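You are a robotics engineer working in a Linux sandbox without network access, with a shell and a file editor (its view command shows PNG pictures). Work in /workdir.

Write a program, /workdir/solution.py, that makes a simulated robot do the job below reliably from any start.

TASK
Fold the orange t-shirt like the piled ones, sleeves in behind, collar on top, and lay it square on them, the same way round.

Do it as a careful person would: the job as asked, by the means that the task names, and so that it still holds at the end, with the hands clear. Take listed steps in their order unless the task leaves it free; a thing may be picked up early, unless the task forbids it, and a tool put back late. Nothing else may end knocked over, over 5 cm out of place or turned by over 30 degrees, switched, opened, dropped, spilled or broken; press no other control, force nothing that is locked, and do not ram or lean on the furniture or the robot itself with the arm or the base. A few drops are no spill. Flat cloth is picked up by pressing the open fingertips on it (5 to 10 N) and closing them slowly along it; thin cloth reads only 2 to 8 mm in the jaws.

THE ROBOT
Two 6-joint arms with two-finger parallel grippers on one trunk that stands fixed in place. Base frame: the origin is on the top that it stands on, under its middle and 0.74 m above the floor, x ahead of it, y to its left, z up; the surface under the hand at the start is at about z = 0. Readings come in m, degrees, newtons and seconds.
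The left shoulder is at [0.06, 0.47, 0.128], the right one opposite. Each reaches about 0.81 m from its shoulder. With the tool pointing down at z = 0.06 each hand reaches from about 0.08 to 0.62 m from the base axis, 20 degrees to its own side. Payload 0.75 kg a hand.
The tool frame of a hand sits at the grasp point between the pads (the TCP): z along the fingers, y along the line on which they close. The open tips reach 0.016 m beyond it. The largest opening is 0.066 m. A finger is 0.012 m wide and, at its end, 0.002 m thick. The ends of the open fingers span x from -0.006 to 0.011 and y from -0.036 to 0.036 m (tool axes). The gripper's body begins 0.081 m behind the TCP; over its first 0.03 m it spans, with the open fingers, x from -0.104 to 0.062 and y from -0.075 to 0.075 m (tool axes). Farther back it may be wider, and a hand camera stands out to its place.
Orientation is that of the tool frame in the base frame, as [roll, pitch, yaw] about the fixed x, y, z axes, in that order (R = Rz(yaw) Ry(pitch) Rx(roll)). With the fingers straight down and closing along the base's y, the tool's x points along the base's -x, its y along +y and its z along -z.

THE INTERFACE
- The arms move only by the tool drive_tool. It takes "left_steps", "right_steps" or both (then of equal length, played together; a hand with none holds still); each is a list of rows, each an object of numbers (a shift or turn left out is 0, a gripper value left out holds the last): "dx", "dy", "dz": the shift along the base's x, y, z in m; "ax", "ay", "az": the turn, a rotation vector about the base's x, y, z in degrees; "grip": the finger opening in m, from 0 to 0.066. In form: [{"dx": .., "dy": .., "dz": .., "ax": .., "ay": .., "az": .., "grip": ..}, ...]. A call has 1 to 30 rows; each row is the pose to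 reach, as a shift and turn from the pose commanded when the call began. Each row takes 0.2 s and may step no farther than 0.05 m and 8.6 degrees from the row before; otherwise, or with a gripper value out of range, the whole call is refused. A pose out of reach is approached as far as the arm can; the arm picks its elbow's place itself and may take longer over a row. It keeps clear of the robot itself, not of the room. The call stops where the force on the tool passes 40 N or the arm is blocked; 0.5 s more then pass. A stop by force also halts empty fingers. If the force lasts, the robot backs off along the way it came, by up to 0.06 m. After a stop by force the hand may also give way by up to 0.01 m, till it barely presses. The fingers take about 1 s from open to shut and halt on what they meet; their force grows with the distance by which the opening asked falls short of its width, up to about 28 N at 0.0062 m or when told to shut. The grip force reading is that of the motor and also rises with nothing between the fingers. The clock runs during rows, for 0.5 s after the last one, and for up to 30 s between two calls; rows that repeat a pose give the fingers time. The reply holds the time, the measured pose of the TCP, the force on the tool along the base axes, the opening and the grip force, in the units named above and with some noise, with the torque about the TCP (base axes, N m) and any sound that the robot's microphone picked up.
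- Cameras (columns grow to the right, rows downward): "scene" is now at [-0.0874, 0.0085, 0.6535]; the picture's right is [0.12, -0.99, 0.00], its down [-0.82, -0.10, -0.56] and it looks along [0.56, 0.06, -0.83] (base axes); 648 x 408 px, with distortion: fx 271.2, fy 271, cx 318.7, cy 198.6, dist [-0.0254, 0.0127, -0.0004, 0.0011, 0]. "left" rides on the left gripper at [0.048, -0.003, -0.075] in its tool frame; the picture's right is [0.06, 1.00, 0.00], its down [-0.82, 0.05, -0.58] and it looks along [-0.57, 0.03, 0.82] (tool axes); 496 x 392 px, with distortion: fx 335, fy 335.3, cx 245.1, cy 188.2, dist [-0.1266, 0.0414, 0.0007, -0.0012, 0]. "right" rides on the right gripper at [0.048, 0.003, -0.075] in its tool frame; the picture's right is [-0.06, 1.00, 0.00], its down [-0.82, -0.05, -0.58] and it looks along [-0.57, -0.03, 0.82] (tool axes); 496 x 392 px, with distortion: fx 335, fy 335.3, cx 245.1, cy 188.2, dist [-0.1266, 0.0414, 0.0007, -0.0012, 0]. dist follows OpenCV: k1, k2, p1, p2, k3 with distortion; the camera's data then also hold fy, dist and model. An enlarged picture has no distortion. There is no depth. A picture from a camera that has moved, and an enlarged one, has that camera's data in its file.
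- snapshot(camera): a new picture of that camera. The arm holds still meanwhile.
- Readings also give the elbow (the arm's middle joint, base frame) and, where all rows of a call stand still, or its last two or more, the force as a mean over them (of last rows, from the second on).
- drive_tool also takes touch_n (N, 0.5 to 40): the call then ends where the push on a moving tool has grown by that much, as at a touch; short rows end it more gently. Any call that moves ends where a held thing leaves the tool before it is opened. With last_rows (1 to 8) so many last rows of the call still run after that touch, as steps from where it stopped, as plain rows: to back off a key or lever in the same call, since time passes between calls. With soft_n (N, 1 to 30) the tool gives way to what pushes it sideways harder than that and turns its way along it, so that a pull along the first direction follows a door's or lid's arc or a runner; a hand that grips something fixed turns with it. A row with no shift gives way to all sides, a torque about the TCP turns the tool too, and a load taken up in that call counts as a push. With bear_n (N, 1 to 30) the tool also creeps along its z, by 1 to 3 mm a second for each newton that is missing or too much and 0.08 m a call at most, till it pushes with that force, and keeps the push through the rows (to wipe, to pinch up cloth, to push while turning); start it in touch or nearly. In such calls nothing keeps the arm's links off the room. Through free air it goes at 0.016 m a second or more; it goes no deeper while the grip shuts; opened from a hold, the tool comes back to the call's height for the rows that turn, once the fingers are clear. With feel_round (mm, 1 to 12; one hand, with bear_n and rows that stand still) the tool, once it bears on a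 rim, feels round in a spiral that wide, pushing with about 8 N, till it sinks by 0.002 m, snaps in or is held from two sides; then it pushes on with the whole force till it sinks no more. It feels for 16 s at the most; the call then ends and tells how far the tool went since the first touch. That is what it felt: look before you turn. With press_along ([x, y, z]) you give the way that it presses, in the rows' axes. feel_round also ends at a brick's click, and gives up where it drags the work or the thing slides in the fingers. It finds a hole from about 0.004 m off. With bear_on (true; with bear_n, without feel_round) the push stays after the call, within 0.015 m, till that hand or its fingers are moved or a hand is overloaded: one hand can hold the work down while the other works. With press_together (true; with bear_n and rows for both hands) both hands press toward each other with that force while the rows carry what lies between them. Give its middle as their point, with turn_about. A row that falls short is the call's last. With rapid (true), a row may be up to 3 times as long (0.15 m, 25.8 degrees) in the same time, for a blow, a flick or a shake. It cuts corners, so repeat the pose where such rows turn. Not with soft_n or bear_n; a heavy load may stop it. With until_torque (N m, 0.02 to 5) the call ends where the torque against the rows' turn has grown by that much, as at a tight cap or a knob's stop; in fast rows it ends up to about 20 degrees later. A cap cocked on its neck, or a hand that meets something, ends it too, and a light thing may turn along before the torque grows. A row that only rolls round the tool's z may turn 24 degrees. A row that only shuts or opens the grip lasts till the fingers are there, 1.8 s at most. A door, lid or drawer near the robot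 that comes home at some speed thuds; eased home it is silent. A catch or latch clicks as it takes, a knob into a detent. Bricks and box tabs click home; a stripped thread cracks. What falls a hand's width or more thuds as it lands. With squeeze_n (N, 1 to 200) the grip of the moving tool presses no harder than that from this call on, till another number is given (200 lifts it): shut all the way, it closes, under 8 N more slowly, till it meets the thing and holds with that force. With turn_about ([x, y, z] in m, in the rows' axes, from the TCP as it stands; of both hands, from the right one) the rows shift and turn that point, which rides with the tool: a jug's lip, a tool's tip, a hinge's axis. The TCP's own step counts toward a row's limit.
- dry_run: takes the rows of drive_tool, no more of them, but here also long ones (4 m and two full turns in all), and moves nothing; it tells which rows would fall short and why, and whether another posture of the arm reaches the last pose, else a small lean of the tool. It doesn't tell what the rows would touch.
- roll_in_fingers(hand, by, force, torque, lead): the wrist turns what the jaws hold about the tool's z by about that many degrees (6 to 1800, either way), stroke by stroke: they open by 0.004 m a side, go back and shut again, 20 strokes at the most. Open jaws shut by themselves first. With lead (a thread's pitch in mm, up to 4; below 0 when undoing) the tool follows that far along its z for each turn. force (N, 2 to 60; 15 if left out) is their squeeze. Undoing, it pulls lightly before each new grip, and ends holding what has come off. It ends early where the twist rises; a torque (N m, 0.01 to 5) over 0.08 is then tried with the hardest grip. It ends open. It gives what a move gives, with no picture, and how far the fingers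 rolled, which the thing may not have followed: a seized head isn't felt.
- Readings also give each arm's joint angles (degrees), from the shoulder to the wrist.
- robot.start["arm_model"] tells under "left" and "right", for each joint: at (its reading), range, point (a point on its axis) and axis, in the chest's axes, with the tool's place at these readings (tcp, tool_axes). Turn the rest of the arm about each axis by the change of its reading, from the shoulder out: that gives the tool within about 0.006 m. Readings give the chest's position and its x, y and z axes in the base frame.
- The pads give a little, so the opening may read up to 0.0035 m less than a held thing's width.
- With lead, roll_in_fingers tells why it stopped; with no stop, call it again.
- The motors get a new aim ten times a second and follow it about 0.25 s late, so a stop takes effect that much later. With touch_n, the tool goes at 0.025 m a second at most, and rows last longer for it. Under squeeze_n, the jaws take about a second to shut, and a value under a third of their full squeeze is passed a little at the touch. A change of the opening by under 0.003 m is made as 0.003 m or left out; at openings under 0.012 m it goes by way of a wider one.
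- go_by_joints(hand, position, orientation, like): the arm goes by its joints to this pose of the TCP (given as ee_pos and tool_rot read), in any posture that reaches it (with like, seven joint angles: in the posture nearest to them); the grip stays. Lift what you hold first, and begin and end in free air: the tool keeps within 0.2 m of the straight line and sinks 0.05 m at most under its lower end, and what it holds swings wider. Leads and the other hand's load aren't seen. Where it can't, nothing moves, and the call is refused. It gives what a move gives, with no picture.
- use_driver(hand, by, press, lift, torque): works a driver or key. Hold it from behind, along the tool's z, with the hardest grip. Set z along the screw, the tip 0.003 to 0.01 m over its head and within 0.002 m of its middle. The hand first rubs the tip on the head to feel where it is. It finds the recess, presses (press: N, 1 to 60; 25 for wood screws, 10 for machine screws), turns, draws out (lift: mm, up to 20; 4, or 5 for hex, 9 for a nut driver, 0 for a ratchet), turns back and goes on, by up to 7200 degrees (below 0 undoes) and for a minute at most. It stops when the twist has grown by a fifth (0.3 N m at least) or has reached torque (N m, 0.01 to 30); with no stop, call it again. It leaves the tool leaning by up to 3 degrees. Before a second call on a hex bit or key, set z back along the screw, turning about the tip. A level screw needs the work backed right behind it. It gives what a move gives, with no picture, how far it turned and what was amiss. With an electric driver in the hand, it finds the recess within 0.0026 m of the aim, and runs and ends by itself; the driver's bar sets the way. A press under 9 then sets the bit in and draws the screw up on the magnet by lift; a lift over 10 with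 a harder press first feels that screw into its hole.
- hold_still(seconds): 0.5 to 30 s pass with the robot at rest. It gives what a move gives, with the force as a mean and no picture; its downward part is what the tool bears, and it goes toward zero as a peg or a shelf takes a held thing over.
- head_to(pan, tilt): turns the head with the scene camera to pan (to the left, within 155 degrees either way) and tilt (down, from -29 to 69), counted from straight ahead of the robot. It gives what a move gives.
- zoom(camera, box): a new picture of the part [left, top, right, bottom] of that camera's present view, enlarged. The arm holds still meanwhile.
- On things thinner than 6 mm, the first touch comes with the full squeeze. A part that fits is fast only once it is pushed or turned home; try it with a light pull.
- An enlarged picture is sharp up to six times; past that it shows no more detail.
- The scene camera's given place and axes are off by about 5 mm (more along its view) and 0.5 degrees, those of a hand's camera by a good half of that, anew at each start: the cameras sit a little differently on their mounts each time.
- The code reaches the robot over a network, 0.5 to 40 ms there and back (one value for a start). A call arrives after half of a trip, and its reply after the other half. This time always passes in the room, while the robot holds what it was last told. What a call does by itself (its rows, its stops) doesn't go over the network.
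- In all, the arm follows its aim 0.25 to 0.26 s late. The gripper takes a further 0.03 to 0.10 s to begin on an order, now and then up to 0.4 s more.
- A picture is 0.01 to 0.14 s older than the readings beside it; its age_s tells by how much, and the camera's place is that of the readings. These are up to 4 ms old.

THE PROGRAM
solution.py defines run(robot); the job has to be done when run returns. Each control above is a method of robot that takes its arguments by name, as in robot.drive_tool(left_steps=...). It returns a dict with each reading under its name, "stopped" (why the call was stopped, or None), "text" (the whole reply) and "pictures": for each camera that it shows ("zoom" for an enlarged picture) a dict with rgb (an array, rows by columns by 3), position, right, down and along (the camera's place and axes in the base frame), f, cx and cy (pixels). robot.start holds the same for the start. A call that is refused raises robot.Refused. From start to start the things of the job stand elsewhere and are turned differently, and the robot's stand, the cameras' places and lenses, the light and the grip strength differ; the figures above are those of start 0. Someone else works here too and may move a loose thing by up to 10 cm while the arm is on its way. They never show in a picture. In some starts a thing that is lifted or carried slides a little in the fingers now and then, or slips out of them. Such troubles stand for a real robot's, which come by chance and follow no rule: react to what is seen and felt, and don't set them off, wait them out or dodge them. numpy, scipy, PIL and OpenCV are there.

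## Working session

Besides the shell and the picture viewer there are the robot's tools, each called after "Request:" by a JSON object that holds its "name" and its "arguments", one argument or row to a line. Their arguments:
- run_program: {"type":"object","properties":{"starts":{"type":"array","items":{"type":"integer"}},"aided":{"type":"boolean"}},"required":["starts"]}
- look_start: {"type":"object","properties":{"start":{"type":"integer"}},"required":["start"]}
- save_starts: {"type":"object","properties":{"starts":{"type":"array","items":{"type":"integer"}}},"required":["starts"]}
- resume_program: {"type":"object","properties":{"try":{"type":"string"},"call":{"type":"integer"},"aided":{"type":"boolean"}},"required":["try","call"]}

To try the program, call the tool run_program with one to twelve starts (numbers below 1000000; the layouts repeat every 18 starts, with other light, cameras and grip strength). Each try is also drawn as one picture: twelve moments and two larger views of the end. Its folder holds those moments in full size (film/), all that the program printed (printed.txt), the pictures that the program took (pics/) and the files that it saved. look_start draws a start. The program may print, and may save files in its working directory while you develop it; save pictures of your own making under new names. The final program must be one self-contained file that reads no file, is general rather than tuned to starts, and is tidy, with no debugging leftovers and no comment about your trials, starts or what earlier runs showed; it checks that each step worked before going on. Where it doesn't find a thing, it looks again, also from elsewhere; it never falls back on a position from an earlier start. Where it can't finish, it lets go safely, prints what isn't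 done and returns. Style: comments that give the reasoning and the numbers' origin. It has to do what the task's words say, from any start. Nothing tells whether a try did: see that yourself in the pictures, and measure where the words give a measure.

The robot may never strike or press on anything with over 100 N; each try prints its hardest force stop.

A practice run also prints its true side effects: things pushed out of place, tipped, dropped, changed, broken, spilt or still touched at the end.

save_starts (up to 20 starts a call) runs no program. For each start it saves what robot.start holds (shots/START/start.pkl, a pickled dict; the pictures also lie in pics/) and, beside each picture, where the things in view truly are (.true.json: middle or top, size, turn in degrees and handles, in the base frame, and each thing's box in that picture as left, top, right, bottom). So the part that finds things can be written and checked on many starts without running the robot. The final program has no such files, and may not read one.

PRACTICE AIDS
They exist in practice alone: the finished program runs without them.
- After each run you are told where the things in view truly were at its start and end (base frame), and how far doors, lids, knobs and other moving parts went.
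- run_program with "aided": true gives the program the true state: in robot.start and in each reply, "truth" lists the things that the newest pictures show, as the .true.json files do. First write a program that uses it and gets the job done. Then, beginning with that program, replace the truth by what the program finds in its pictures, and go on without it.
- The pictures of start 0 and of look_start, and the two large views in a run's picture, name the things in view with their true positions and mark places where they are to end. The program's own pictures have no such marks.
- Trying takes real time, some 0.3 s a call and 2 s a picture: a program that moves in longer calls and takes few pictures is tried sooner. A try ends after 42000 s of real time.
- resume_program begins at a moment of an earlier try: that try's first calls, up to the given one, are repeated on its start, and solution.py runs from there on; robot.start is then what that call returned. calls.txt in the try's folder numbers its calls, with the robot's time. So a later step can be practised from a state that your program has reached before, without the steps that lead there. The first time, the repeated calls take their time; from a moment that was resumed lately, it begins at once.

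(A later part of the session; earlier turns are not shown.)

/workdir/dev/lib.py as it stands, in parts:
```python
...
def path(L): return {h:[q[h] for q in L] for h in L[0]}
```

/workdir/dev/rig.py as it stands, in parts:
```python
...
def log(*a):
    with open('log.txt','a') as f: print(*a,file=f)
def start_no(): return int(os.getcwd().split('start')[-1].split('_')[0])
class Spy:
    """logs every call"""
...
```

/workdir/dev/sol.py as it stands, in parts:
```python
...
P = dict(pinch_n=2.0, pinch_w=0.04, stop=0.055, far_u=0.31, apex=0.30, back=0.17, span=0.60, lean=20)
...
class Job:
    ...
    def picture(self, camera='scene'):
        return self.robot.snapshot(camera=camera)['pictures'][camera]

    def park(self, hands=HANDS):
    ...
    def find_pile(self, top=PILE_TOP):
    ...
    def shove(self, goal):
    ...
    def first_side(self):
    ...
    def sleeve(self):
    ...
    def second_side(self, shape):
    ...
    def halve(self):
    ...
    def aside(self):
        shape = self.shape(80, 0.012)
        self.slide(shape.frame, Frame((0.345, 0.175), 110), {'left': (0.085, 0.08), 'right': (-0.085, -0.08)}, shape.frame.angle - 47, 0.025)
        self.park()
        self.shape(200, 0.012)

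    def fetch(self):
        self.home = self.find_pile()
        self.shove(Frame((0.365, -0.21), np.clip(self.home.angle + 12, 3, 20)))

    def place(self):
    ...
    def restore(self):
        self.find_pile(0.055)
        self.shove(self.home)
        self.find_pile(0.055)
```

```bash
cd /workdir && wc dev/sol.py && sed -n 1,420p dev/sol.py
```

```text
  646  3517 30212 dev/sol.py
import cv2
import numpy as np
from scipy import ndimage, optimize
from scipy.spatial.transform import Rotation, Slerp

HANDS = ('left', 'right')
UP = np.array([0.0, 0.0, 1.0])
TIP = 0.016
WRIST = 0.2
REACH = 0.575
LINK = 0.303

P = dict(pinch_n=2.0, pinch_w=0.04, stop=0.055, far_u=0.31, apex=0.30, back=0.17, span=0.60, lean=20)

LOOSE = np.array([(0.122, -0.158), (0.151, -0.142), (0.125, 0.334), (0.111, 0.421), (0.103, 0.580), (0.080, 0.584),
                  (-0.033, 0.490), (-0.019, 0.445), (-0.146, 0.432), (-0.140, -0.073), (0.055, -0.096), (0.095, -0.151)])

PILED = np.array([(0.163, 0.084), (0.146, 0.102), (0.142, 0.13), (0.132, 0.137), (-0.182, 0.134), (-0.182, -0.138), (0.135, -0.141),
                  (0.145, -0.133), (0.149, -0.08), (0.165, -0.063), (0.152, -0.03), (0.148, 0.01), (0.151, 0.05)])
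PILE_HALF = np.array([0.186, 0.143])
PILE_TOP = 0.039


class Failed(Exception):
    pass


def note(*a):
    print(*a)


def unit(angle):
    return np.array([np.cos(np.radians(angle)), np.sin(np.radians(angle))])


def azimuth(v):
    return float(np.degrees(np.arctan2(v[1], v[0])))


def wrap(angle):
    return (angle + 180.0) % 360.0 - 180.0


def at(xy, z):
    return np.array([xy[0], xy[1], z])


class Frame:
    def __init__(self, origin, angle):
        self.origin, self.angle = np.array(origin[:2], float), float(angle)
        self.x, self.y = unit(angle), unit(angle + 90)

    def world(self, p):
        return self.origin + np.asarray(p, float) @ np.array([self.x, self.y])

    def local(self, p):
        return (np.asarray(p, float)[..., :2] - self.origin) @ np.array([self.x, self.y]).T

    def __repr__(self):
        return f'Frame({np.round(self.origin, 3)}, {self.angle:.1f})'


# ---------------------------------------------------------------- seeing

def project(cam, points):
    d = points - cam['position']
    depth = d @ cam['along']
    depth = np.where(depth > 0.01, depth, np.nan)
    x, y = d @ cam['right'] / depth, d @ cam['down'] / depth
    r2 = x * x + y * y
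    if 'dist' in cam:
        k1, k2, p1, p2, k3 = cam['dist']
        s = np.where(r2 < 3.0, 1 + k1 * r2 + k2 * r2 ** 2 + k3 * r2 ** 3, np.nan)
        x, y = x * s + 2 * p1 * x * y + p2 * (r2 + 2 * x * x), y * s + p1 * (r2 + 2 * y * y) + 2 * p2 * x * y
    uv = np.stack([cam['f'] * x + cam['cx'], cam.get('fy', cam['f']) * y + cam['cy']], -1)
    return np.nan_to_num(uv, nan=-100.0).astype(np.float32)


class Plan:
    def __init__(self, cam, z, low=(-0.05, -1.0), high=(0.8, 0.9), step=0.002):
        self.low, self.step, self.eye = np.array(low, float), step, np.array(cam['position'][:2])
        x, y = np.meshgrid(np.arange(low[0], high[0], step), np.arange(low[1], high[1], step), indexing='ij')
        self.xy = np.stack([x, y], -1)
        uv = project(cam, np.stack([x, y, np.full_like(x, z)], -1))
        smooth = cv2.GaussianBlur(cam['rgb'].astype(np.float32), (0, 0), 0.8)
        self.rgb = cv2.remap(smooth, uv[..., 0], uv[..., 1], cv2.INTER_LINEAR)
        log = np.log(self.rgb + 8)
        self.orange = log[..., 0] - 1.5 * log[..., 1] + 0.5 * log[..., 2]
        self.bright = self.rgb.max(-1) / np.percentile(smooth.max(-1), 90)
        self.seen = self.bright > 0.42
        self.cloth = self.seen & (self.orange > 0.12)

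    def index(self, p):
        i = np.rint((np.asarray(p) - self.low) / self.step).astype(int)
        return tuple(np.clip(i[..., k], 0, self.seen.shape[k] - 1) for k in (0, 1))

    def blobs(self):
        labels, count = ndimage.label(ndimage.binary_opening(self.cloth, iterations=1))
        areas = np.bincount(labels.ravel()) * self.step ** 2
        return [ndimage.binary_fill_holes(labels == k) for k in range(1, count + 1) if areas[k] > 0.02]

    def rim(self, mask, averted=False):
        hidden = ndimage.binary_dilation(ndimage.binary_opening(~self.seen & ~mask, iterations=3), iterations=4)
        rim = mask & ~ndimage.binary_erosion(mask) & ~hidden
        if averted:
            inward = np.stack(np.gradient(ndimage.gaussian_filter(mask.astype(float), 4)), -1)
            rim &= (inward * (self.xy - self.eye)).sum(-1) < 0
        return self.xy[rim]

    def edge(self, p, out, inside=0.04, outside=0.05, mask=None):
        mask = self.cloth if mask is None else mask
        t = np.arange(outside, -inside, -0.001)
        found = []
        for side in (-0.004, 0.0, 0.004):
            i = self.index(p + side * np.array([-out[1], out[0]]) + t[:, None] * out)
            on, bare = mask[i], self.seen[i] & ~mask[i]
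            starts = [k for k in range(8, len(t) - 5) if on[k:k + 5].all() and not on[k - 1]]
            if starts and bare[starts[0] - 8:starts[0]].sum() >= 3:
                found.append(t[starts[0]])
        return float(np.median(found)) if len(found) >= 2 else None


def outline_distance(polygon, points):
    a, b = polygon, np.roll(polygon, -1, 0)
    d = points[:, None] - a
    t = np.clip((d * (b - a)).sum(-1) / ((b - a) ** 2).sum(-1), 0, 1)
    return np.linalg.norm(d - t[..., None] * (b - a), axis=-1).min(1)


def fit_outline(polygon, rim, angles, centre=None):
    rim = rim[::max(1, len(rim) // 300)]
    centre = (rim.max(0) + rim.min(0)) / 2 if centre is None else centre
    best = None
    for angle in angles:
        origin = centre - Frame((0, 0), angle).world((polygon.max(0) + polygon.min(0)) / 2)
        fit = optimize.least_squares(lambda q: outline_distance(polygon, Frame(q, q[2] * 100).local(rim)),
                                     [*origin, angle / 100], loss='soft_l1', f_scale=0.004, max_nfev=40)
        if best is None or fit.cost < best.cost:
            best = fit
    return Frame(best.x, wrap(best.x[2] * 100)), float(np.mean(best.fun < 0.012))


def fit_line(t, value):
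    keep = np.ones(len(t), bool)
    for _ in range(4):
        line = np.polyfit(t[keep], value[keep], 1)
        error = np.abs(np.polyval(line, t) - value)
        keep = error <= max(0.004, np.percentile(error, 70))
    return line


class Shape:
    """A flat shirt; its frame's y points to the collar."""

    def __init__(self, plan, mask, collar_about, straight=1.0):
        self.plan, self.mask, self.straight = plan, mask, straight
        self.points = plan.xy[mask]
        box = cv2.minAreaRect((self.points * 1000).astype(np.float32))
        angle = collar_about - 90 + ((box[2] - collar_about + 45) % 90 - 45)
        self.frame = Frame(self.points.mean(0), angle)
        for _ in range(2):
            self.measure()
            self.frame = Frame(self.frame.origin, self.frame.angle - np.degrees(np.arctan((self.low[0] + self.high[0]) / 2)))
        self.measure()

    def profile(self, axis):
        q = self.frame.local(self.points)
        cell = np.rint(q[:, axis] / 0.004).astype(int)
        cells = np.unique(cell)
        return cells * 0.004, ndimage.minimum(q[:, 1 - axis], cell, cells), ndimage.maximum(q[:, 1 - axis], cell, cells)

    def measure(self):
        y, low, high = self.profile(1)
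        body = (y > y[0] + 0.04) & (y < min(y[-1] - 0.08, y[0] + self.straight))
        self.low, self.high = fit_line(y[body], low[body]), fit_line(y[body], high[body])
        x, foot, head = self.profile(0)
        self.foot = float(np.median(foot))
        self.area = len(self.points) * self.plan.step ** 2
        # collar tips
        gap = int(round(0.154 / 0.004))
        peak = ndimage.maximum_filter1d(head, 5)
        if len(x) <= gap + 2:
            raise Failed('no collar')
        score = [peak[k] + peak[k + gap] - np.median(head[k + 8:k + gap - 8]) for k in range(len(x) - gap)]
        k = int(np.argmax(ndimage.uniform_filter1d(np.array(score), 5, mode='nearest')))
        self.collar = np.array([(x[k] + x[k + gap]) / 2, (peak[k] + peak[k + gap]) / 2])
        self.notch = float(self.collar[1] - np.median(head[k + 8:k + gap - 8]))
        self.length = self.collar[1] - self.foot

    def side(self, sign, y):
        return float(np.polyval(self.high if sign > 0 else self.low, y))

    def width(self, y):
        return self.side(1, y) - self.side(-1, y)

    def outward(self, sign):
        slope = (self.high if sign > 0 else self.low)[0]
        return sign * unit(self.frame.angle - np.degrees(np.arctan(slope)))

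    def edge_point(self, sign, y):
        p = self.frame.world((self.side(sign, y), y))
        out = self.outward(sign)
        return p + (self.plan.edge(p, out, mask=self.mask) or 0.0) * out

    def end(self, sign, head):
        y = self.collar[1] - 0.03 if head else self.foot
        along = self.frame.y if head else -self.frame.y
        p = self.edge_point(sign, y - 0.03 if head else y + 0.03) - 0.024 * self.outward(sign)
        return self.frame.local(p + (self.plan.edge(p, along, 0.04, 0.1, self.mask) or 0.03) * along)[1]

    def __repr__(self):
        c = self.collar
        return (f'Shape {self.frame} length {self.length:.3f} widths {self.width(c[1] - 0.06):.3f} {self.width(self.foot + 0.02):.3f} '
                f'collar->low {c[0] - self.side(-1, c[1] - 0.06):.3f} ->high {self.side(1, c[1] - 0.06) - c[0]:.3f} notch {self.notch:.3f} area {self.area:.3f}')


# ---------------------------------------------------------------- moving

def pointing(yaw, tilt=0.0, toward=0.0):
    down = Rotation.from_euler('z', yaw, degrees=True) * Rotation.from_euler('y', 180, degrees=True)
    return Rotation.from_rotvec(np.radians(tilt) * at(unit(toward - 90), 0)) * down


class Arms:
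    def __init__(self, robot):
        self.robot, self.last = robot, robot.start
        chest = np.array(robot.start['chest position'])
        self.shoulder = {h: chest + robot.start['arm_model'][h]['point'][1] for h in HANDS}

    def pos(self, hand):
        return np.array(self.last[hand + '_ee_pos'], float)

    def rot(self, hand):
        return Rotation.from_euler('xyz', self.last[hand + '_tool_rot'], degrees=True)

    def width(self, hand):
        return self.last[hand + '_width']

    def push(self, hand):
        return self.last[hand + '_wrist_force'][2]

    def tip(self, hand):
        return self.pos(hand) + self.rot(hand).apply(TIP * UP)

    def strain(self, hand, tip, rot):
        along = rot.apply(UP)
        wrist = tip - (WRIST + TIP) * along - self.shoulder[hand]
        far = np.linalg.norm(wrist)
        slope = np.arctan2(wrist[2], np.hypot(*wrist[:2])) - np.arccos(min(1.0, far / (2 * LINK)))
        forearm = at(np.cos(slope) * unit(azimuth(wrist)), np.sin(slope))
        bend = np.degrees(np.arccos(np.clip(forearm @ along, -1, 1)))
        return max(0.0, far - REACH) * 1000 + max(0.0, bend - 116) + max(0.0, 22 - bend)

    def pose(self, hand, tip, yaw, toward=None, tilt=0.0, most=100):
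        if toward is None:
            toward = azimuth(tip - self.shoulder[hand])
        lean = min(range(-30, most + 1, 2), key=lambda a: 5 * self.strain(hand, tip, pointing(yaw, a, toward)) + abs(a - tilt))
        rot = pointing(yaw, lean, toward)
        return tip - rot.apply(TIP * UP), rot

    def touching(self, hand, xy, yaw):
        radial = azimuth(xy - self.shoulder[hand][:2])
        toward = yaw if abs(wrap(radial - yaw)) < 90 else yaw + 180
        rot = self.pose(hand, at(xy, 0.04), yaw, toward, most=52)[1]
        if self.strain(hand, at(xy, 0.04), rot) > 15:
            raise Failed('out of reach')
        return rot

    def drive(self, rows, **options):
        self.last = self.robot.drive_tool(**{h + '_steps': r for h, r in rows.items()}, **options)
        return self.last['stopped']

    def still(self, hands, rows, **options):
        return self.drive({h: rows for h in hands}, **options)

    def follow(self, path, speed=0.2, grip=None, **options):
        hands = list(path[0])
        now = {h: (self.pos(h), self.rot(h)) for h in hands}
        poses = [now]
        for stop in path:
            stop = {h: (stop[h][0], now[h][1] if stop[h][1] is None else stop[h][1]) for h in hands}
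            count = max(max(np.linalg.norm(stop[h][0] - now[h][0]) / (0.2 * speed),
                            np.degrees((stop[h][1] * now[h][1].inv()).magnitude()) / 8.0) for h in hands)
            turn = {h: Slerp([0, 1], Rotation.concatenate([now[h][1], stop[h][1]])) for h in hands}
            for f in np.linspace(0, 1, max(1, int(np.ceil(count))) + 1)[1:]:
                poses.append({h: (now[h][0] + f * (stop[h][0] - now[h][0]), turn[h](f)) for h in hands})
            now = stop
        for first in range(0, len(poses) - 1, 30):
            rows = {h: [] for h in hands}
            for h in hands:
                p0, r0 = poses[first][h]
                for pose in poses[first + 1:first + 31]:
                    values = (*(pose[h][0] - p0), *(pose[h][1] * r0.inv()).as_rotvec(degrees=True))
                    rows[h].append(dict(zip(('dx', 'dy', 'dz', 'ax', 'ay', 'az'), map(float, values))))
                    if grip is not None:
                        rows[h][-1]['grip'] = grip
            if self.drive(rows, **options):
                return self.last['stopped']
        return None

    def shifted(self, hands, shift):
        return {h: (self.pos(h) + shift, None) for h in hands}


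# ---------------------------------------------------------------- the job

class Grip:
    def __init__(self, point, out, end=None, margin=0.018, deep=0.026):
        self.point, self.out, self.end, self.margin, self.deep = np.array(point), out, end, margin, deep


class Job:
    def __init__(self, robot):
        self.robot, self.arms = robot, Arms(robot)
        self.pile = None
        self.home = None

    def picture(self, camera='scene'):
        return self.robot.snapshot(camera=camera)['pictures'][camera]

    def park(self, hands=HANDS):
        arms = self.arms
        rise = {h: (at(arms.pos(h), max(arms.pos(h)[2], 0.12)), None) for h in hands}
        away = {}
        for h in hands:
            side = 1 if h == 'left' else -1
            away[h] = (np.array([0.24, side * 0.56, 0.3]), pointing(0))
        arms.follow([rise, away], speed=0.24)

    def shirt(self, z=0.006):
        plan = Plan(self.picture(), z)
        blobs = [b for b in plan.blobs() if np.linalg.norm(plan.xy[b].mean(0) - self.pile.origin) > 0.2]
        if not blobs:
            raise Failed('no shirt')
        return plan, max(blobs, key=np.sum)

    def loose_shirt(self):
        plan, mask = self.shirt()
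        frame, share = fit_outline(LOOSE, plan.rim(mask), range(-60, 61, 30))
        note('loose', frame, share)
        if share < 0.7:
            raise Failed('loose shirt not recognised')
        return frame

    def shape(self, collar_about, z=0.006, straight=1.0):
        shape = Shape(*self.shirt(z), collar_about, straight)
        note(shape)
        return shape

    def tcp(self, xy, z, rot):
        return at(xy, z) - rot.apply(TIP * UP), rot

    def bear(self, hands, force, rows=5):
        arms = self.arms
        for _ in range(4):
            arms.still(hands, [{}] * rows, bear_n=force, press_along=[0, 0, -1])
            if all(0.5 * force < arms.push(h) < force + 4 for h in hands):
                return
            rows = 3

    def slide(self, now, goal, spots, yaw, top=0.012):
        arms = self.arms
        poses = lambda z: {h: arms.pose(h, at(now.world(spots[h]), z), yaw) for h in spots}
        arms.follow([poses(top + 0.045)], speed=0.24, grip=0.012)
        arms.follow([poses(top)])
        self.push_along(now, goal, dict.fromkeys(spots, yaw))

    def push_along(self, now, goal, yaws):
        arms = self.arms
        self.bear(yaws, 3)
        turn = wrap(goal.angle - now.angle)
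        path = []
        for f in (0.25, 0.5, 0.75, 1):
            frame = Frame(now.origin + f * (goal.origin - now.origin), now.angle + f * turn)
            path.append({h: arms.pose(h, at(frame.world(now.local(arms.tip(h))), arms.tip(h)[2]), yaws[h] + f * turn) for h in yaws})
        arms.follow(path, speed=0.15, bear_n=3, press_along=[0, 0, -1])

    def aim(self, hand, grip, floor):
        plan = Plan(self.picture(hand), floor + 0.006, grip.point - 0.1, grip.point + 0.1, 0.001)
        point = grip.point
        back = 0.0 if grip.end is None else 0.012 * grip.end
        across = plan.edge(point - back, grip.out, 0.035, 0.04)
        if across is not None:
            point = point + across * grip.out
        along = None
        if grip.end is not None:
            along = plan.edge(point - (grip.deep - 0.008) * grip.out, grip.end, 0.02, 0.06)
            if along is not None:
                point = point + (along - grip.margin) * grip.end
        note('  aim', hand, across, along)
        return point

    def grasp(self, grips, yaws, floor=0.0):
        arms = self.arms
        gap = 0.018
        opening = max(g.deep for g in grips.values()) + gap
        spot = lambda h, p: p + (opening / 2 - grips[h].deep) * grips[h].out
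        rot = {h: arms.touching(h, spot(h, g.point), yaws[h]) for h, g in grips.items()}
        view = {h: spot(h, g.point) - 0.02 * unit(yaws[h]) for h, g in grips.items()}
        arms.follow([{h: self.tcp(view[h], floor + 0.08, rot[h]) for h in grips},
                     {h: self.tcp(view[h], floor + 0.04, rot[h]) for h in grips}], speed=0.24, grip=opening)
        points = {h: self.aim(h, g, floor) for h, g in grips.items()}
        arms.follow([{h: self.tcp(spot(h, points[h]), floor + 0.03, rot[h]) for h in grips}], speed=0.1)
        arms.follow([{h: self.tcp(spot(h, points[h]), floor + 0.008, rot[h]) for h in grips}], speed=0.1)
        self.bear(grips, 5, 4)
        arms.still(grips, [{'grip': 0.0}], bear_n=5, press_along=[0, 0, -1])
        self.tighten(grips)
        for h in grips:
            self.picture(h)
        if any(arms.width(h) < 0.0008 for h in grips):
            raise Failed('missed')

    def tighten(self, hands):
        if any(self.arms.last[h + '_gripper_force'] < 18 for h in hands):
            self.arms.still(hands, [{'grip': 0.0}])

    def carry(self, path, speed=0.2):
        if self.arms.follow(path, speed=speed):
            raise Failed(self.arms.last['stopped'])
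        self.picture()
```

```bash
cd /workdir && sed -n 420,900p dev/sol.py
```

```text
        self.picture()

    def release(self, hands):
        arms = self.arms
        arms.still(hands, [{'grip': 0.035}])
        arms.follow([{h: (arms.pos(h) - arms.rot(h).apply(0.05 * UP) + 0.02 * UP, None) for h in hands}])

    def find_pile(self, top=PILE_TOP):
        near = np.array([0.4, -0.6]) if self.pile is None else self.pile.origin
        self.robot.head_to(pan=0.6 * azimuth(near), tilt=46)
        plan = Plan(self.picture(), top)
        mask = min(plan.blobs(), key=lambda b: np.linalg.norm(plan.xy[b].mean(0) - near))
        self.pile, share = fit_outline(PILED, plan.rim(mask, averted=True), range(-30, 31, 15), plan.xy[mask].mean(0))
        note('pile', self.pile, share, getattr(self.robot, 'piles', ''))
        self.robot.head_to(pan=0, tilt=50)
        return self.pile

    def shove(self, goal):
        arms, now = self.arms, self.pile
        turn = np.radians(wrap(goal.angle - now.angle))
        chord = now.local(goal.origin)
        way = unit(azimuth(chord) - np.degrees(turn) / 2)
        length = np.linalg.norm(chord) / np.sinc(turn / 2 / np.pi)
        axis = int(abs(way[1]) > abs(way[0]))
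        normal = np.sign(way[axis]) * np.eye(2)[axis]
        along = np.array([normal[1], -normal[0]])
        depth = PILE_HALF[axis] + 0.006
        offset = (0.045 * turn / length - depth * (way @ along)) / (way @ normal)
        offset = np.clip(offset, 0.045 - PILE_HALF[1 - axis], PILE_HALF[1 - axis] - 0.045)
        note('  shove', now, goal, normal, offset)

        def pose(f, gap, z):
            frame = Frame(now.world(f * length * np.sinc(f * turn / 2 / np.pi) * unit(azimuth(way) + np.degrees(f * turn) / 2)), now.angle + np.degrees(f * turn))
            yaw = frame.angle + azimuth(normal)
            return {'right': arms.pose('right', at(frame.world(offset * along - (depth + gap) * normal), z), yaw, yaw, P['lean'])}
        arms.follow([{'right': (at(arms.pos('right'), max(0.14, arms.pos('right')[2])), None)}, pose(0, 0.03, 0.12), pose(0, 0.03, 0.008)], speed=0.24, grip=0.066)
        self.bear(['right'], 2)
        z = arms.tip('right')[2]
        arms.follow([pose(f, 0, z) for f in np.linspace(0, 1, 6)], speed=0.1, bear_n=2, press_along=[0, 0, -1])
        arms.follow([pose(1, 0.03, 0.02), pose(1, 0.04, 0.13)])
        self.pile = goal
        self.park(['right'])

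    def take_shoulder(self, loose):
        arms = self.arms
        spot = loose.world((0.008, 0.023))
        rot = arms.touching('left', spot, loose.angle + 19)
        force = P['pinch_n']
        arms.follow([{'left': self.tcp(spot, 0.05, rot)}], speed=0.24, grip=P['pinch_w'])
        for _ in range(4):
            arms.follow([{'left': self.tcp(spot, 0.013, rot)}], speed=0.1)
            self.bear(['left'], force, 6)
            arms.still(['left'], [{'grip': 0.0}], bear_n=force, press_along=[0, 0, -1])
            self.tighten(['left'])
            self.picture('left')
            note('  pinch', force, arms.width('left'))
            if 0.001 < arms.width('left') < 0.0047:
                return
            force = force + 1 if arms.width('left') < 0.001 else max(1.5, force - 1)
            arms.still(['left'], [{'grip': P['pinch_w']}])
            arms.follow([arms.shifted(['left'], 0.02 * UP)])
        raise Failed('shoulder')

    def first_side(self):
        arms = self.arms
        loose = self.loose_shirt()
        self.slide(loose, Frame((0.30, 0.02), -19), {'left': (0.037, 0.38), 'right': (0.035, 0.019)}, loose.angle)
        self.park()
        loose = self.loose_shirt()
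        self.take_shoulder(loose)
        self.carry([arms.shifted(['left'], 0.06 * UP), {'left': (arms.pos('left') + [0, 0.12, 0.15], pointing(loose.angle - 21))}])
        self.grasp({'right': Grip(loose.world((0.045, -0.094)), unit(loose.angle - 96), unit(loose.angle - 6))}, {'right': loose.angle - 6})
        fold = 0.165
        flap = {'left': 0.045, 'right': 0.08}
        y = {'left': P['span'] / 2, 'right': -P['span'] / 2}

        def tips(x, z, slack=0.0):
            return {h: arms.pose(h, np.array([fold + x(flap[h]), y[h] * (1 - slack), z(flap[h])]), -90, 0) for h in HANDS}

        def sheet(x, z, lean=0, slack=0.0):
            return tips(lambda f: x - f * np.sin(np.radians(lean)), lambda f: z + f * np.cos(np.radians(lean)), slack)
        self.carry([arms.shifted(HANDS, 0.05 * UP), sheet(0.17, 0.19, slack=0.17), sheet(0.22, 0.32), sheet(0.32, 0.47), sheet(0.42, 0.51)])
        stop = P['stop']
        self.carry([sheet(0.385, 0.41, 5), sheet(0.09, 0.13, 25) if stop > 0.1 else sheet(0.045, 0.075, 35), tips(lambda f: 0.5 * stop - 0.008 - f, lambda f: stop)])
        self.carry([tips(lambda f: 0.0, lambda f: max(0.9 * f + 0.005, 0.6 * stop)), tips(lambda f: 0.6 * f, lambda f: 0.5 * f + 0.01), tips(lambda f: f - 0.01, lambda f: 0.018)])
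        self.release(HANDS)
        self.park()

    def sleeve(self):
        arms = self.arms
        shape = self.shape(90, straight=0.33)
        y, low, _ = shape.profile(1)
        beyond = ndimage.uniform_filter1d(np.polyval(shape.low, y) - low, 3)
        k = int(np.argmax(beyond))
        note('  sleeve sticks out', beyond[k], 'at', shape.collar[1] - y[k])
        if beyond[k] < 0.014:
            return shape
        out = shape.outward(-1)
        deep = float(np.clip(beyond[k] - 0.012, 0.014, 0.026))
        fold = shape.frame.world((shape.side(-1, y[k]), y[k]))
        self.grasp({'left': Grip(fold + beyond[k] * out, out, deep=deep)}, {'left': shape.frame.angle - 90})
        arm = 0.14
        side = shape.collar[1] - 0.2 - y[k]
        tip = lambda x, z, f: {'left': arms.pose('left', at(fold - x * out + f * side * shape.frame.y, z), shape.frame.angle - 90)}
        self.carry([tip(-0.5 * beyond[k], 0.05, 0.2), tip(0.06, 0.9 * arm, 0.7), tip(0.06 + 0.6 * arm, 0.55 * arm, 1), tip(0.055 + arm, 0.02, 1)])
        self.release(['left'])
        self.park(['left'])
        return self.shape(90, straight=0.33)

    def second_side(self, shape):
        arms, top, hem = self.arms, 'left', 'right'
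        frame = shape.frame
        x, _, head = shape.profile(0)
        station = min(shape.collar[0] + P['far_u'], x[-1] - 0.025)
        near = np.abs(x - station + 0.01) < 0.025
        line = np.polyfit(x[near], head[near], 1)
        out = frame.angle + np.clip(90 + np.degrees(np.arctan(line[0])), 45, 65)
        grips = {top: Grip(frame.world((station, np.polyval(line, station))), unit(out)),
                 hem: Grip(shape.edge_point(1, shape.end(1, False) + 0.018), shape.outward(1), -frame.y)}
        yaws = {top: out - 90, hem: frame.angle + 90}
        self.grasp(grips, yaws)
        # frame of the strip: origin in the middle of the shoulder line
        low = np.arctan(shape.low[0])
        strip = Frame(frame.world((shape.side(-1, shape.collar[1] - 0.06) + 0.14, shape.collar[1] - 0.06)), frame.angle - np.degrees(low))
        held = {h: strip.local(arms.tip(h)) for h in HANDS}
        fold = 0.14 + 0.015
        flap = {h: held[h][0] - fold for h in HANDS}
        turn = {top: 2 * wrap(strip.angle - out), hem: 0.0}
        note('  flap', flap, turn)
        more = dict.fromkeys(HANDS, 0.0)

        def tips(across, up, f, z=0.016):
            return {h: arms.pose(h, at(strip.world((fold + across * flap[h] - more[h], held[h][1])), z + up * flap[h]), yaws[h] + f * turn[h]) for h in HANDS}
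        self.carry([tips(0.95, 0.15, 0.05), tips(0.55, 0.55, 0.25), tips(0, 0.85, 0.5), tips(-0.45, 0.5, 0.75), tips(-0.85, 0.05, 1)])
        plan = Plan(self.picture(), 0.008)
        stations, widths = [], []
        for y in np.arange(-0.16, -0.52, -0.04):
            ends = [plan.edge(strip.world((side * 0.16, y)), side * strip.x, 0.06, 0.08) for side in (1, -1)]
            if None not in ends:
                stations.append(y)
                widths.append(0.32 + sum(ends))
        note('  widths', np.round(stations, 2), np.round(widths, 3))
        if len(stations) >= 4:
            more = dict.fromkeys(HANDS, float(np.clip(2 * (np.median(widths) - 0.282), 0, 0.06)))
        self.carry([tips(-0.85, 0, 1)])
        yaws = {h: yaws[h] + turn[h] for h in HANDS}
        strip = Frame(strip.world((0.015, 0)), strip.angle)
        self.push_along(strip, Frame(Frame((0.305, -0.115), -10).world((0, 0.63)), -10), yaws)
        self.release(HANDS)
        self.park()

    def halve(self):
        arms = self.arms
        shape = self.shape(80)
        along, deep = shape.frame.y, 0.026
        grips = {}
        for h, sign in zip(HANDS, (-1, 1)):
            y = shape.end(sign, False)
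            grips[h] = Grip(shape.frame.world((shape.side(sign, y + 0.04) - sign * 0.022, y)), -along, shape.outward(sign), 0.022, deep)
        angle = azimuth(along)
        yaws = {'left': angle - 90, 'right': angle + 90}
        self.grasp(grips, yaws)
        frame = Frame((arms.tip('left') + arms.tip('right')) / 2, angle)
        side = {h: frame.local(arms.tip(h))[1] for h in HANDS}
        more = dict.fromkeys(HANDS, 0.0)
        tips = lambda x, z: {h: arms.pose(h, at(frame.world((x + more[h], side[h])), z), yaws[h]) for h in HANDS}
        apex, back = P['apex'], P['back']
        self.carry([tips(-0.01, 0.05), tips(-0.6 * back, 0.5 * apex), tips(-back, apex)])
        end = -back + 0.635 - 0.72 * apex
        goal = end - deep - 0.005
        self.carry([tips(goal - 0.31, min(apex, 0.29)), tips(goal - 0.16, 0.17), tips(goal - 0.07, 0.075)])
        for h in HANDS:
            p = frame.world((end, side[h] * 0.85))
            found = Plan(self.picture(h), 0.004, p - 0.15, p + 0.15, 0.001).edge(p, along, 0.08, 0.09)
            note('  end', h, found)
            more[h] = found
        known = [m for m in more.values() if m is not None] or [0.0]
        more = {h: np.mean(known) for h in HANDS}
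        self.carry([tips(goal - 0.025, 0.035), tips(goal, 0.022)])
        self.release(HANDS)
        self.park()

    def aside(self):
        shape = self.shape(80, 0.012)
        self.slide(shape.frame, Frame((0.345, 0.175), 110), {'left': (0.085, 0.08), 'right': (-0.085, -0.08)}, shape.frame.angle - 47, 0.025)
        self.park()
        self.shape(200, 0.012)

    def fetch(self):
        self.home = self.find_pile()
        self.shove(Frame((0.365, -0.21), np.clip(self.home.angle + 12, 3, 20)))

    def place(self):
        arms = self.arms
        pile = self.find_pile()
        shape = self.shape(200, 0.012)
        grips, goal, deep = {}, {}, 0.044
        middle = (shape.collar[1] + shape.foot) / 2
        centre = (shape.side(1, middle) + shape.side(-1, middle)) / 2
        for h, sign in zip(HANDS, (1, -1)):
            y = shape.end(sign, True)
            x = shape.side(sign, y - 0.04) - sign * 0.026
            grips[h] = Grip(shape.frame.world((x, y)), shape.frame.y, shape.outward(sign), 0.026, deep)
            goal[h] = np.array([y - deep - middle - 0.005, x - centre])
        hang = np.mean([g[0] for g in goal.values()]) + 0.005 + shape.length / 2
        note('  goal', goal, hang)
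        angle = shape.frame.angle - 90
        self.grasp(grips, {'left': angle - 90, 'right': angle + 90})
        start = Frame((arms.tip('left') + arms.tip('right')) / 2, angle)
        span = np.linalg.norm(arms.tip('left') - arms.tip('right'))
        up = lambda x, z: {h: arms.pose(h, at(start.world((x, side * span / 2)), z), start.angle - side * 90) for h, side in zip(HANDS, (1, -1))}
        over = lambda x, z: {h: arms.pose(h, at(pile.world(goal[h] + (x, 0)), PILE_TOP + z), pile.angle - side * 90) for h, side in zip(HANDS, (1, -1))}
        self.carry([up(0.01, 0.06), up(0.08, 0.24), up(0.12, hang + 0.07)])
        self.carry([over(-hang - 0.01, hang + 0.03)])
        self.carry([over(-hang - 0.005, hang - 0.005), over(-0.62 * hang, 0.76 * hang)], 0.12)
        self.carry([over(-0.22 * hang, 0.3 * hang), over(-0.03, 0.05)], 0.12)
        for h in HANDS:
            self.picture(h)
        self.carry([over(0, 0.022)], 0.1)
        self.release(HANDS)
        self.park()
        self.robot.zoom(camera='scene', box=[300, 120, 540, 340])

    def restore(self):
        self.find_pile(0.055)
        self.shove(self.home)
        self.find_pile(0.055)
```

```bash
cd /workdir && cp dev/sol.py dev/sol_009.py && cat > solution.py <<'EOF'
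import sys; sys.path.insert(0,'/workdir/dev')
import rig, sol, traceback, numpy as np
from sol import *
V={1:dict(stop=0.14),
   3:dict(apex=0.38,back=0.1,far_u=0.35),
   8:dict(stop=0.14,far_u=0.35,apex=0.26,back=0.2),
   2:dict(pinch_n=2.5),
   13:dict(apex=0.38,back=0.1),
   17:dict(stop=0.14,apex=0.26,back=0.2),
   6:dict(), 9:dict(far_u=0.35)}
def run(robot):
    n=rig.start_no(); sol.note=rig.log; sol.P.update(V.get(n,{})); rig.log(sol.P)
    spy=rig.Spy(robot); job=sol.Job(spy)
    try:
        job.park(); job.find_pile()
        if n in (0,):
            job.fetch(); job.find_pile(); job.shove(job.home); job.find_pile(); return
        job.first_side(); job.second_side(job.sleeve()); job.halve(); job.aside(); job.fetch(); job.place(); job.restore()
    except Exception:
        rig.log(traceback.format_exc()); job.picture()
EOF
python dev/t2.py | tail -5; nproc
```

```text
-- restore
pile Frame([ 0.35  -0.203], 19.9) 1.0 
  shove Frame([ 0.35  -0.203], 19.9) Frame([ 0.341 -0.561], 18.9) [-0. -1.] -0.0587927346680976
pile Frame([ 0.328 -0.546], 18.9) 1.0 
t 181.20000000000002
2
```

Request:
{"name": "run_program", "arguments": {
  "starts": [0,1,2,3,6,8,9,13,17],
  "aided": true
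}}

```text
start 0: the program ran to its end; ended at 49 s after 28 calls; force stops 0; side effects: work pile was pushed out of place; picture: runs/009_start0/film.png
truly, at the start (base frame, m): work t-shirt middle [0.305, 0.002, 0.007], its own corners (two of the hem, then the upper outer ends) [[0.471, 0.162, 0.002], [0.259, -0.288, 0.002], [0.268, -0.342, 0.008], [0.506, 0.33, 0.018]], the middle of its top edge [0.261, 0.04, 0.01], 46% lying open
truly, at the end (base frame, m): work t-shirt middle [0.296, 0.039, 0.012], its own corners (two of the hem, then the upper outer ends) [[0.471, 0.162, 0.002], [0.221, -0.126, 0.001], [0.226, -0.144, 0.024], [0.506, 0.33, 0.018]], the middle of its top edge [0.261, 0.051, 0.01], 35% lying open; folded work t-shirt middle [0.347, -0.267, 0.029], turned -75.0 degrees; folded work t-shirt middle [0.361, -0.262, 0.009], turned -78.0 degrees

start 1: the program ran to its end; ended at 206 s after 154 calls; force stops 2, the hardest at 47 N; side effects: work pile was pushed out of place; picture: runs/009_start1/film.png
truly, at the start (base frame, m): work t-shirt middle [0.359, -0.02, 0.007], its own corners (two of the hem, then the upper outer ends) [[0.499, 0.163, 0.002], [0.356, -0.313, 0.002], [0.373, -0.365, 0.008], [0.509, 0.335, 0.018]], the middle of its top edge [0.309, 0.012, 0.01], 45% lying open
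truly, at the end (base frame, m): work t-shirt middle [0.356, -0.256, 0.031], its own corners (two of the hem, then the upper outer ends) [[0.336, 0.041, 0.004], [0.467, 0.004, 0.026], [0.458, -0.393, 0.04], [0.344, -0.228, 0.049]], the middle of its top edge [0.339, -0.504, 0.041], 39% lying open; folded work t-shirt middle [0.38, -0.495, 0.029], turned -47.0 degrees; folded work t-shirt middle [0.384, -0.522, 0.009], turned -58.0 degrees

start 2: the program ran to its end; ended at 220 s after 160 calls; force stops 0; side effects: work pile was pushed out of place; work tee is still touched; picture: runs/009_start2/film.png
truly, at the start (base frame, m): work t-shirt middle [0.353, 0.044, 0.007], its own corners (two of the hem, then the upper outer ends) [[0.444, 0.255, 0.002], [0.422, -0.241, 0.002], [0.451, -0.287, 0.008], [0.412, 0.424, 0.018]], the middle of its top edge [0.297, 0.062, 0.01], 46% lying open
truly, at the end (base frame, m): work t-shirt middle [0.33, -0.5, 0.045], its own corners (two of the hem, then the upper outer ends) [[0.289, -0.309, 0.006], [0.384, -0.367, 0.03], [0.473, -0.645, 0.037], [0.336, -0.327, 0.001]], the middle of its top edge [0.448, -0.612, 0.064], 28% lying open; folded work t-shirt middle [0.394, -0.52, 0.029], turned -66.0 degrees; folded work t-shirt middle [0.405, -0.51, 0.009], turned -68.0 degrees

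start 3: the program ran to its end; ended at 115 s after 86 calls; force stops 0; side effects: work tee is still touched; picture: runs/009_start3/film.png
truly, at the start (base frame, m): work t-shirt middle [0.417, -0.065, 0.007], its own corners (two of the hem, then the upper outer ends) [[0.574, 0.104, 0.002], [0.386, -0.357, 0.002], [0.398, -0.41, 0.008], [0.599, 0.273, 0.018]], the middle of its top edge [0.37, -0.029, 0.01], 46% lying open; folded work t-shirt middle [0.452, -0.654, 0.029], turned -80.0 degrees; folded work t-shirt middle [0.468, -0.65, 0.009], turned -83.0 degrees
truly, at the end (base frame, m): work t-shirt middle [0.339, 0.233, 0.011], its own corners (two of the hem, then the upper outer ends) [[0.366, -0.073, 0.016], [0.319, -0.064, 0.012], [0.19, 0.292, 0.025], [0.454, 0.456, 0.032]], the middle of its top edge [0.241, 0.458, 0.002], 48% lying open

start 6: the program ran to its end; ended at 222 s after 153 calls; force stops 0; side effects: none; picture: runs/009_start6/film.png
truly, at the start (base frame, m): work t-shirt middle [0.389, 0.047, 0.007], its own corners (two of the hem, then the upper outer ends) [[0.567, 0.191, 0.002], [0.317, -0.238, 0.002], [0.321, -0.292, 0.008], [0.618, 0.356, 0.018]], the middle of its top edge [0.348, 0.089, 0.01], 46% lying open
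truly, at the end (base frame, m): work t-shirt middle [0.392, -0.501, 0.044], its own corners (two of the hem, then the upper outer ends) [[0.355, -0.251, 0.009], [0.413, -0.38, 0.008], [0.497, -0.654, 0.04], [0.396, -0.393, 0.033]], the middle of its top edge [0.6, -0.548, 0.041], 37% lying open; folded work t-shirt middle [0.432, -0.557, 0.029], turned -85.0 degrees; folded work t-shirt middle [0.449, -0.555, 0.009], turned -88.0 degrees

start 8: the program ran to its end; ended at 83 s after 62 calls; force stops 0; side effects: work tee is still touched; picture: runs/009_start8/film.png
truly, at the start (base frame, m): work t-shirt middle [0.433, -0.028, 0.007], its own corners (two of the hem, then the upper outer ends) [[0.519, 0.186, 0.002], [0.509, -0.311, 0.002], [0.54, -0.356, 0.008], [0.482, 0.354, 0.018]], the middle of its top edge [0.377, -0.011, 0.01], 46% lying open; folded work t-shirt middle [0.399, -0.583, 0.029], turned -82.0 degrees; folded work t-shirt middle [0.415, -0.58, 0.009], turned -84.0 degrees
truly, at the end (base frame, m): work t-shirt middle [0.36, 0.053, 0.007], its own corners (two of the hem, then the upper outer ends) [[0.548, -0.32, 0.002], [0.255, -0.261, 0.014], [0.248, 0.218, 0.041], [0.647, 0.21, 0.009]], the middle of its top edge [0.303, 0.341, 0.002], 71% lying open; folded work t-shirt middle [0.399, -0.583, 0.029], turned -82.0 degrees; folded work t-shirt middle [0.415, -0.58, 0.009], turned -84.0 degrees

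start 9: the program ran to its end; ended at 119 s after 89 calls; force stops 0; side effects: work tee is still touched; picture: runs/009_start9/film.png
truly, at the start (base frame, m): work t-shirt middle [0.416, 0.057, 0.007], its own corners (two of the hem, then the upper outer ends) [[0.519, 0.263, 0.002], [0.469, -0.231, 0.002], [0.495, -0.279, 0.008], [0.497, 0.433, 0.018]], the middle of its top edge [0.362, 0.079, 0.01], 46% lying open
truly, at the end (base frame, m): work t-shirt middle [0.344, 0.217, 0.009], its own corners (two of the hem, then the upper outer ends) [[0.382, -0.135, 0.021], [0.273, -0.127, 0.023], [0.267, 0.368, 0.023], [0.392, 0.398, 0.013]], the middle of its top edge [0.312, 0.513, 0.002], 54% lying open; folded work t-shirt middle [0.395, -0.56, 0.029], turned -80.0 degrees; folded work t-shirt middle [0.411, -0.557, 0.009], turned -82.0 degrees

start 13: the program ran to its end; ended at 202 s after 141 calls; force stops 0; side effects: work pile was pushed out of place; picture: runs/009_start13/film.png
truly, at the start (base frame, m): work t-shirt middle [0.364, -0.03, 0.007], its own corners (two of the hem, then the upper outer ends) [[0.559, 0.093, 0.002], [0.259, -0.304, 0.002], [0.257, -0.358, 0.008], [0.627, 0.25, 0.018]], the middle of its top edge [0.328, 0.017, 0.01], 46% lying open
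truly, at the end (base frame, m): work t-shirt middle [0.296, -0.199, 0.049], its own corners (two of the hem, then the upper outer ends) [[0.31, -0.014, 0.012], [0.404, -0.119, 0.045], [0.412, -0.339, 0.072], [0.189, -0.107, 0.04]], the middle of its top edge [0.464, -0.088, 0.054], 33% lying open; folded work t-shirt middle [0.344, -0.225, 0.029], turned -64.0 degrees

start 17: the program ran to its end; ended at 152 s after 117 calls; force stops 0; side effects: work pile was pushed out of place; picture: runs/009_start17/film.png
truly, at the start (base frame, m): work t-shirt middle [0.428, -0.031, 0.007], its own corners (two of the hem, then the upper outer ends) [[0.553, 0.163, 0.002], [0.449, -0.323, 0.002], [0.47, -0.373, 0.008], [0.549, 0.335, 0.018]], the middle of its top edge [0.376, -0.003, 0.01], 45% lying open
truly, at the end (base frame, m): work t-shirt middle [0.326, 0.021, 0.018], its own corners (two of the hem, then the upper outer ends) [[0.348, -0.085, 0.053], [0.275, -0.075, 0.056], [0.334, 0.148, 0.015], [0.355, 0.066, 0.033]], the middle of its top edge [0.367, 0.241, 0.002], 29% lying open; folded work t-shirt middle [0.389, -0.222, 0.029], turned -82.0 degrees; folded work t-shirt middle [0.403, -0.215, 0.009], turned -85.0 degrees
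```

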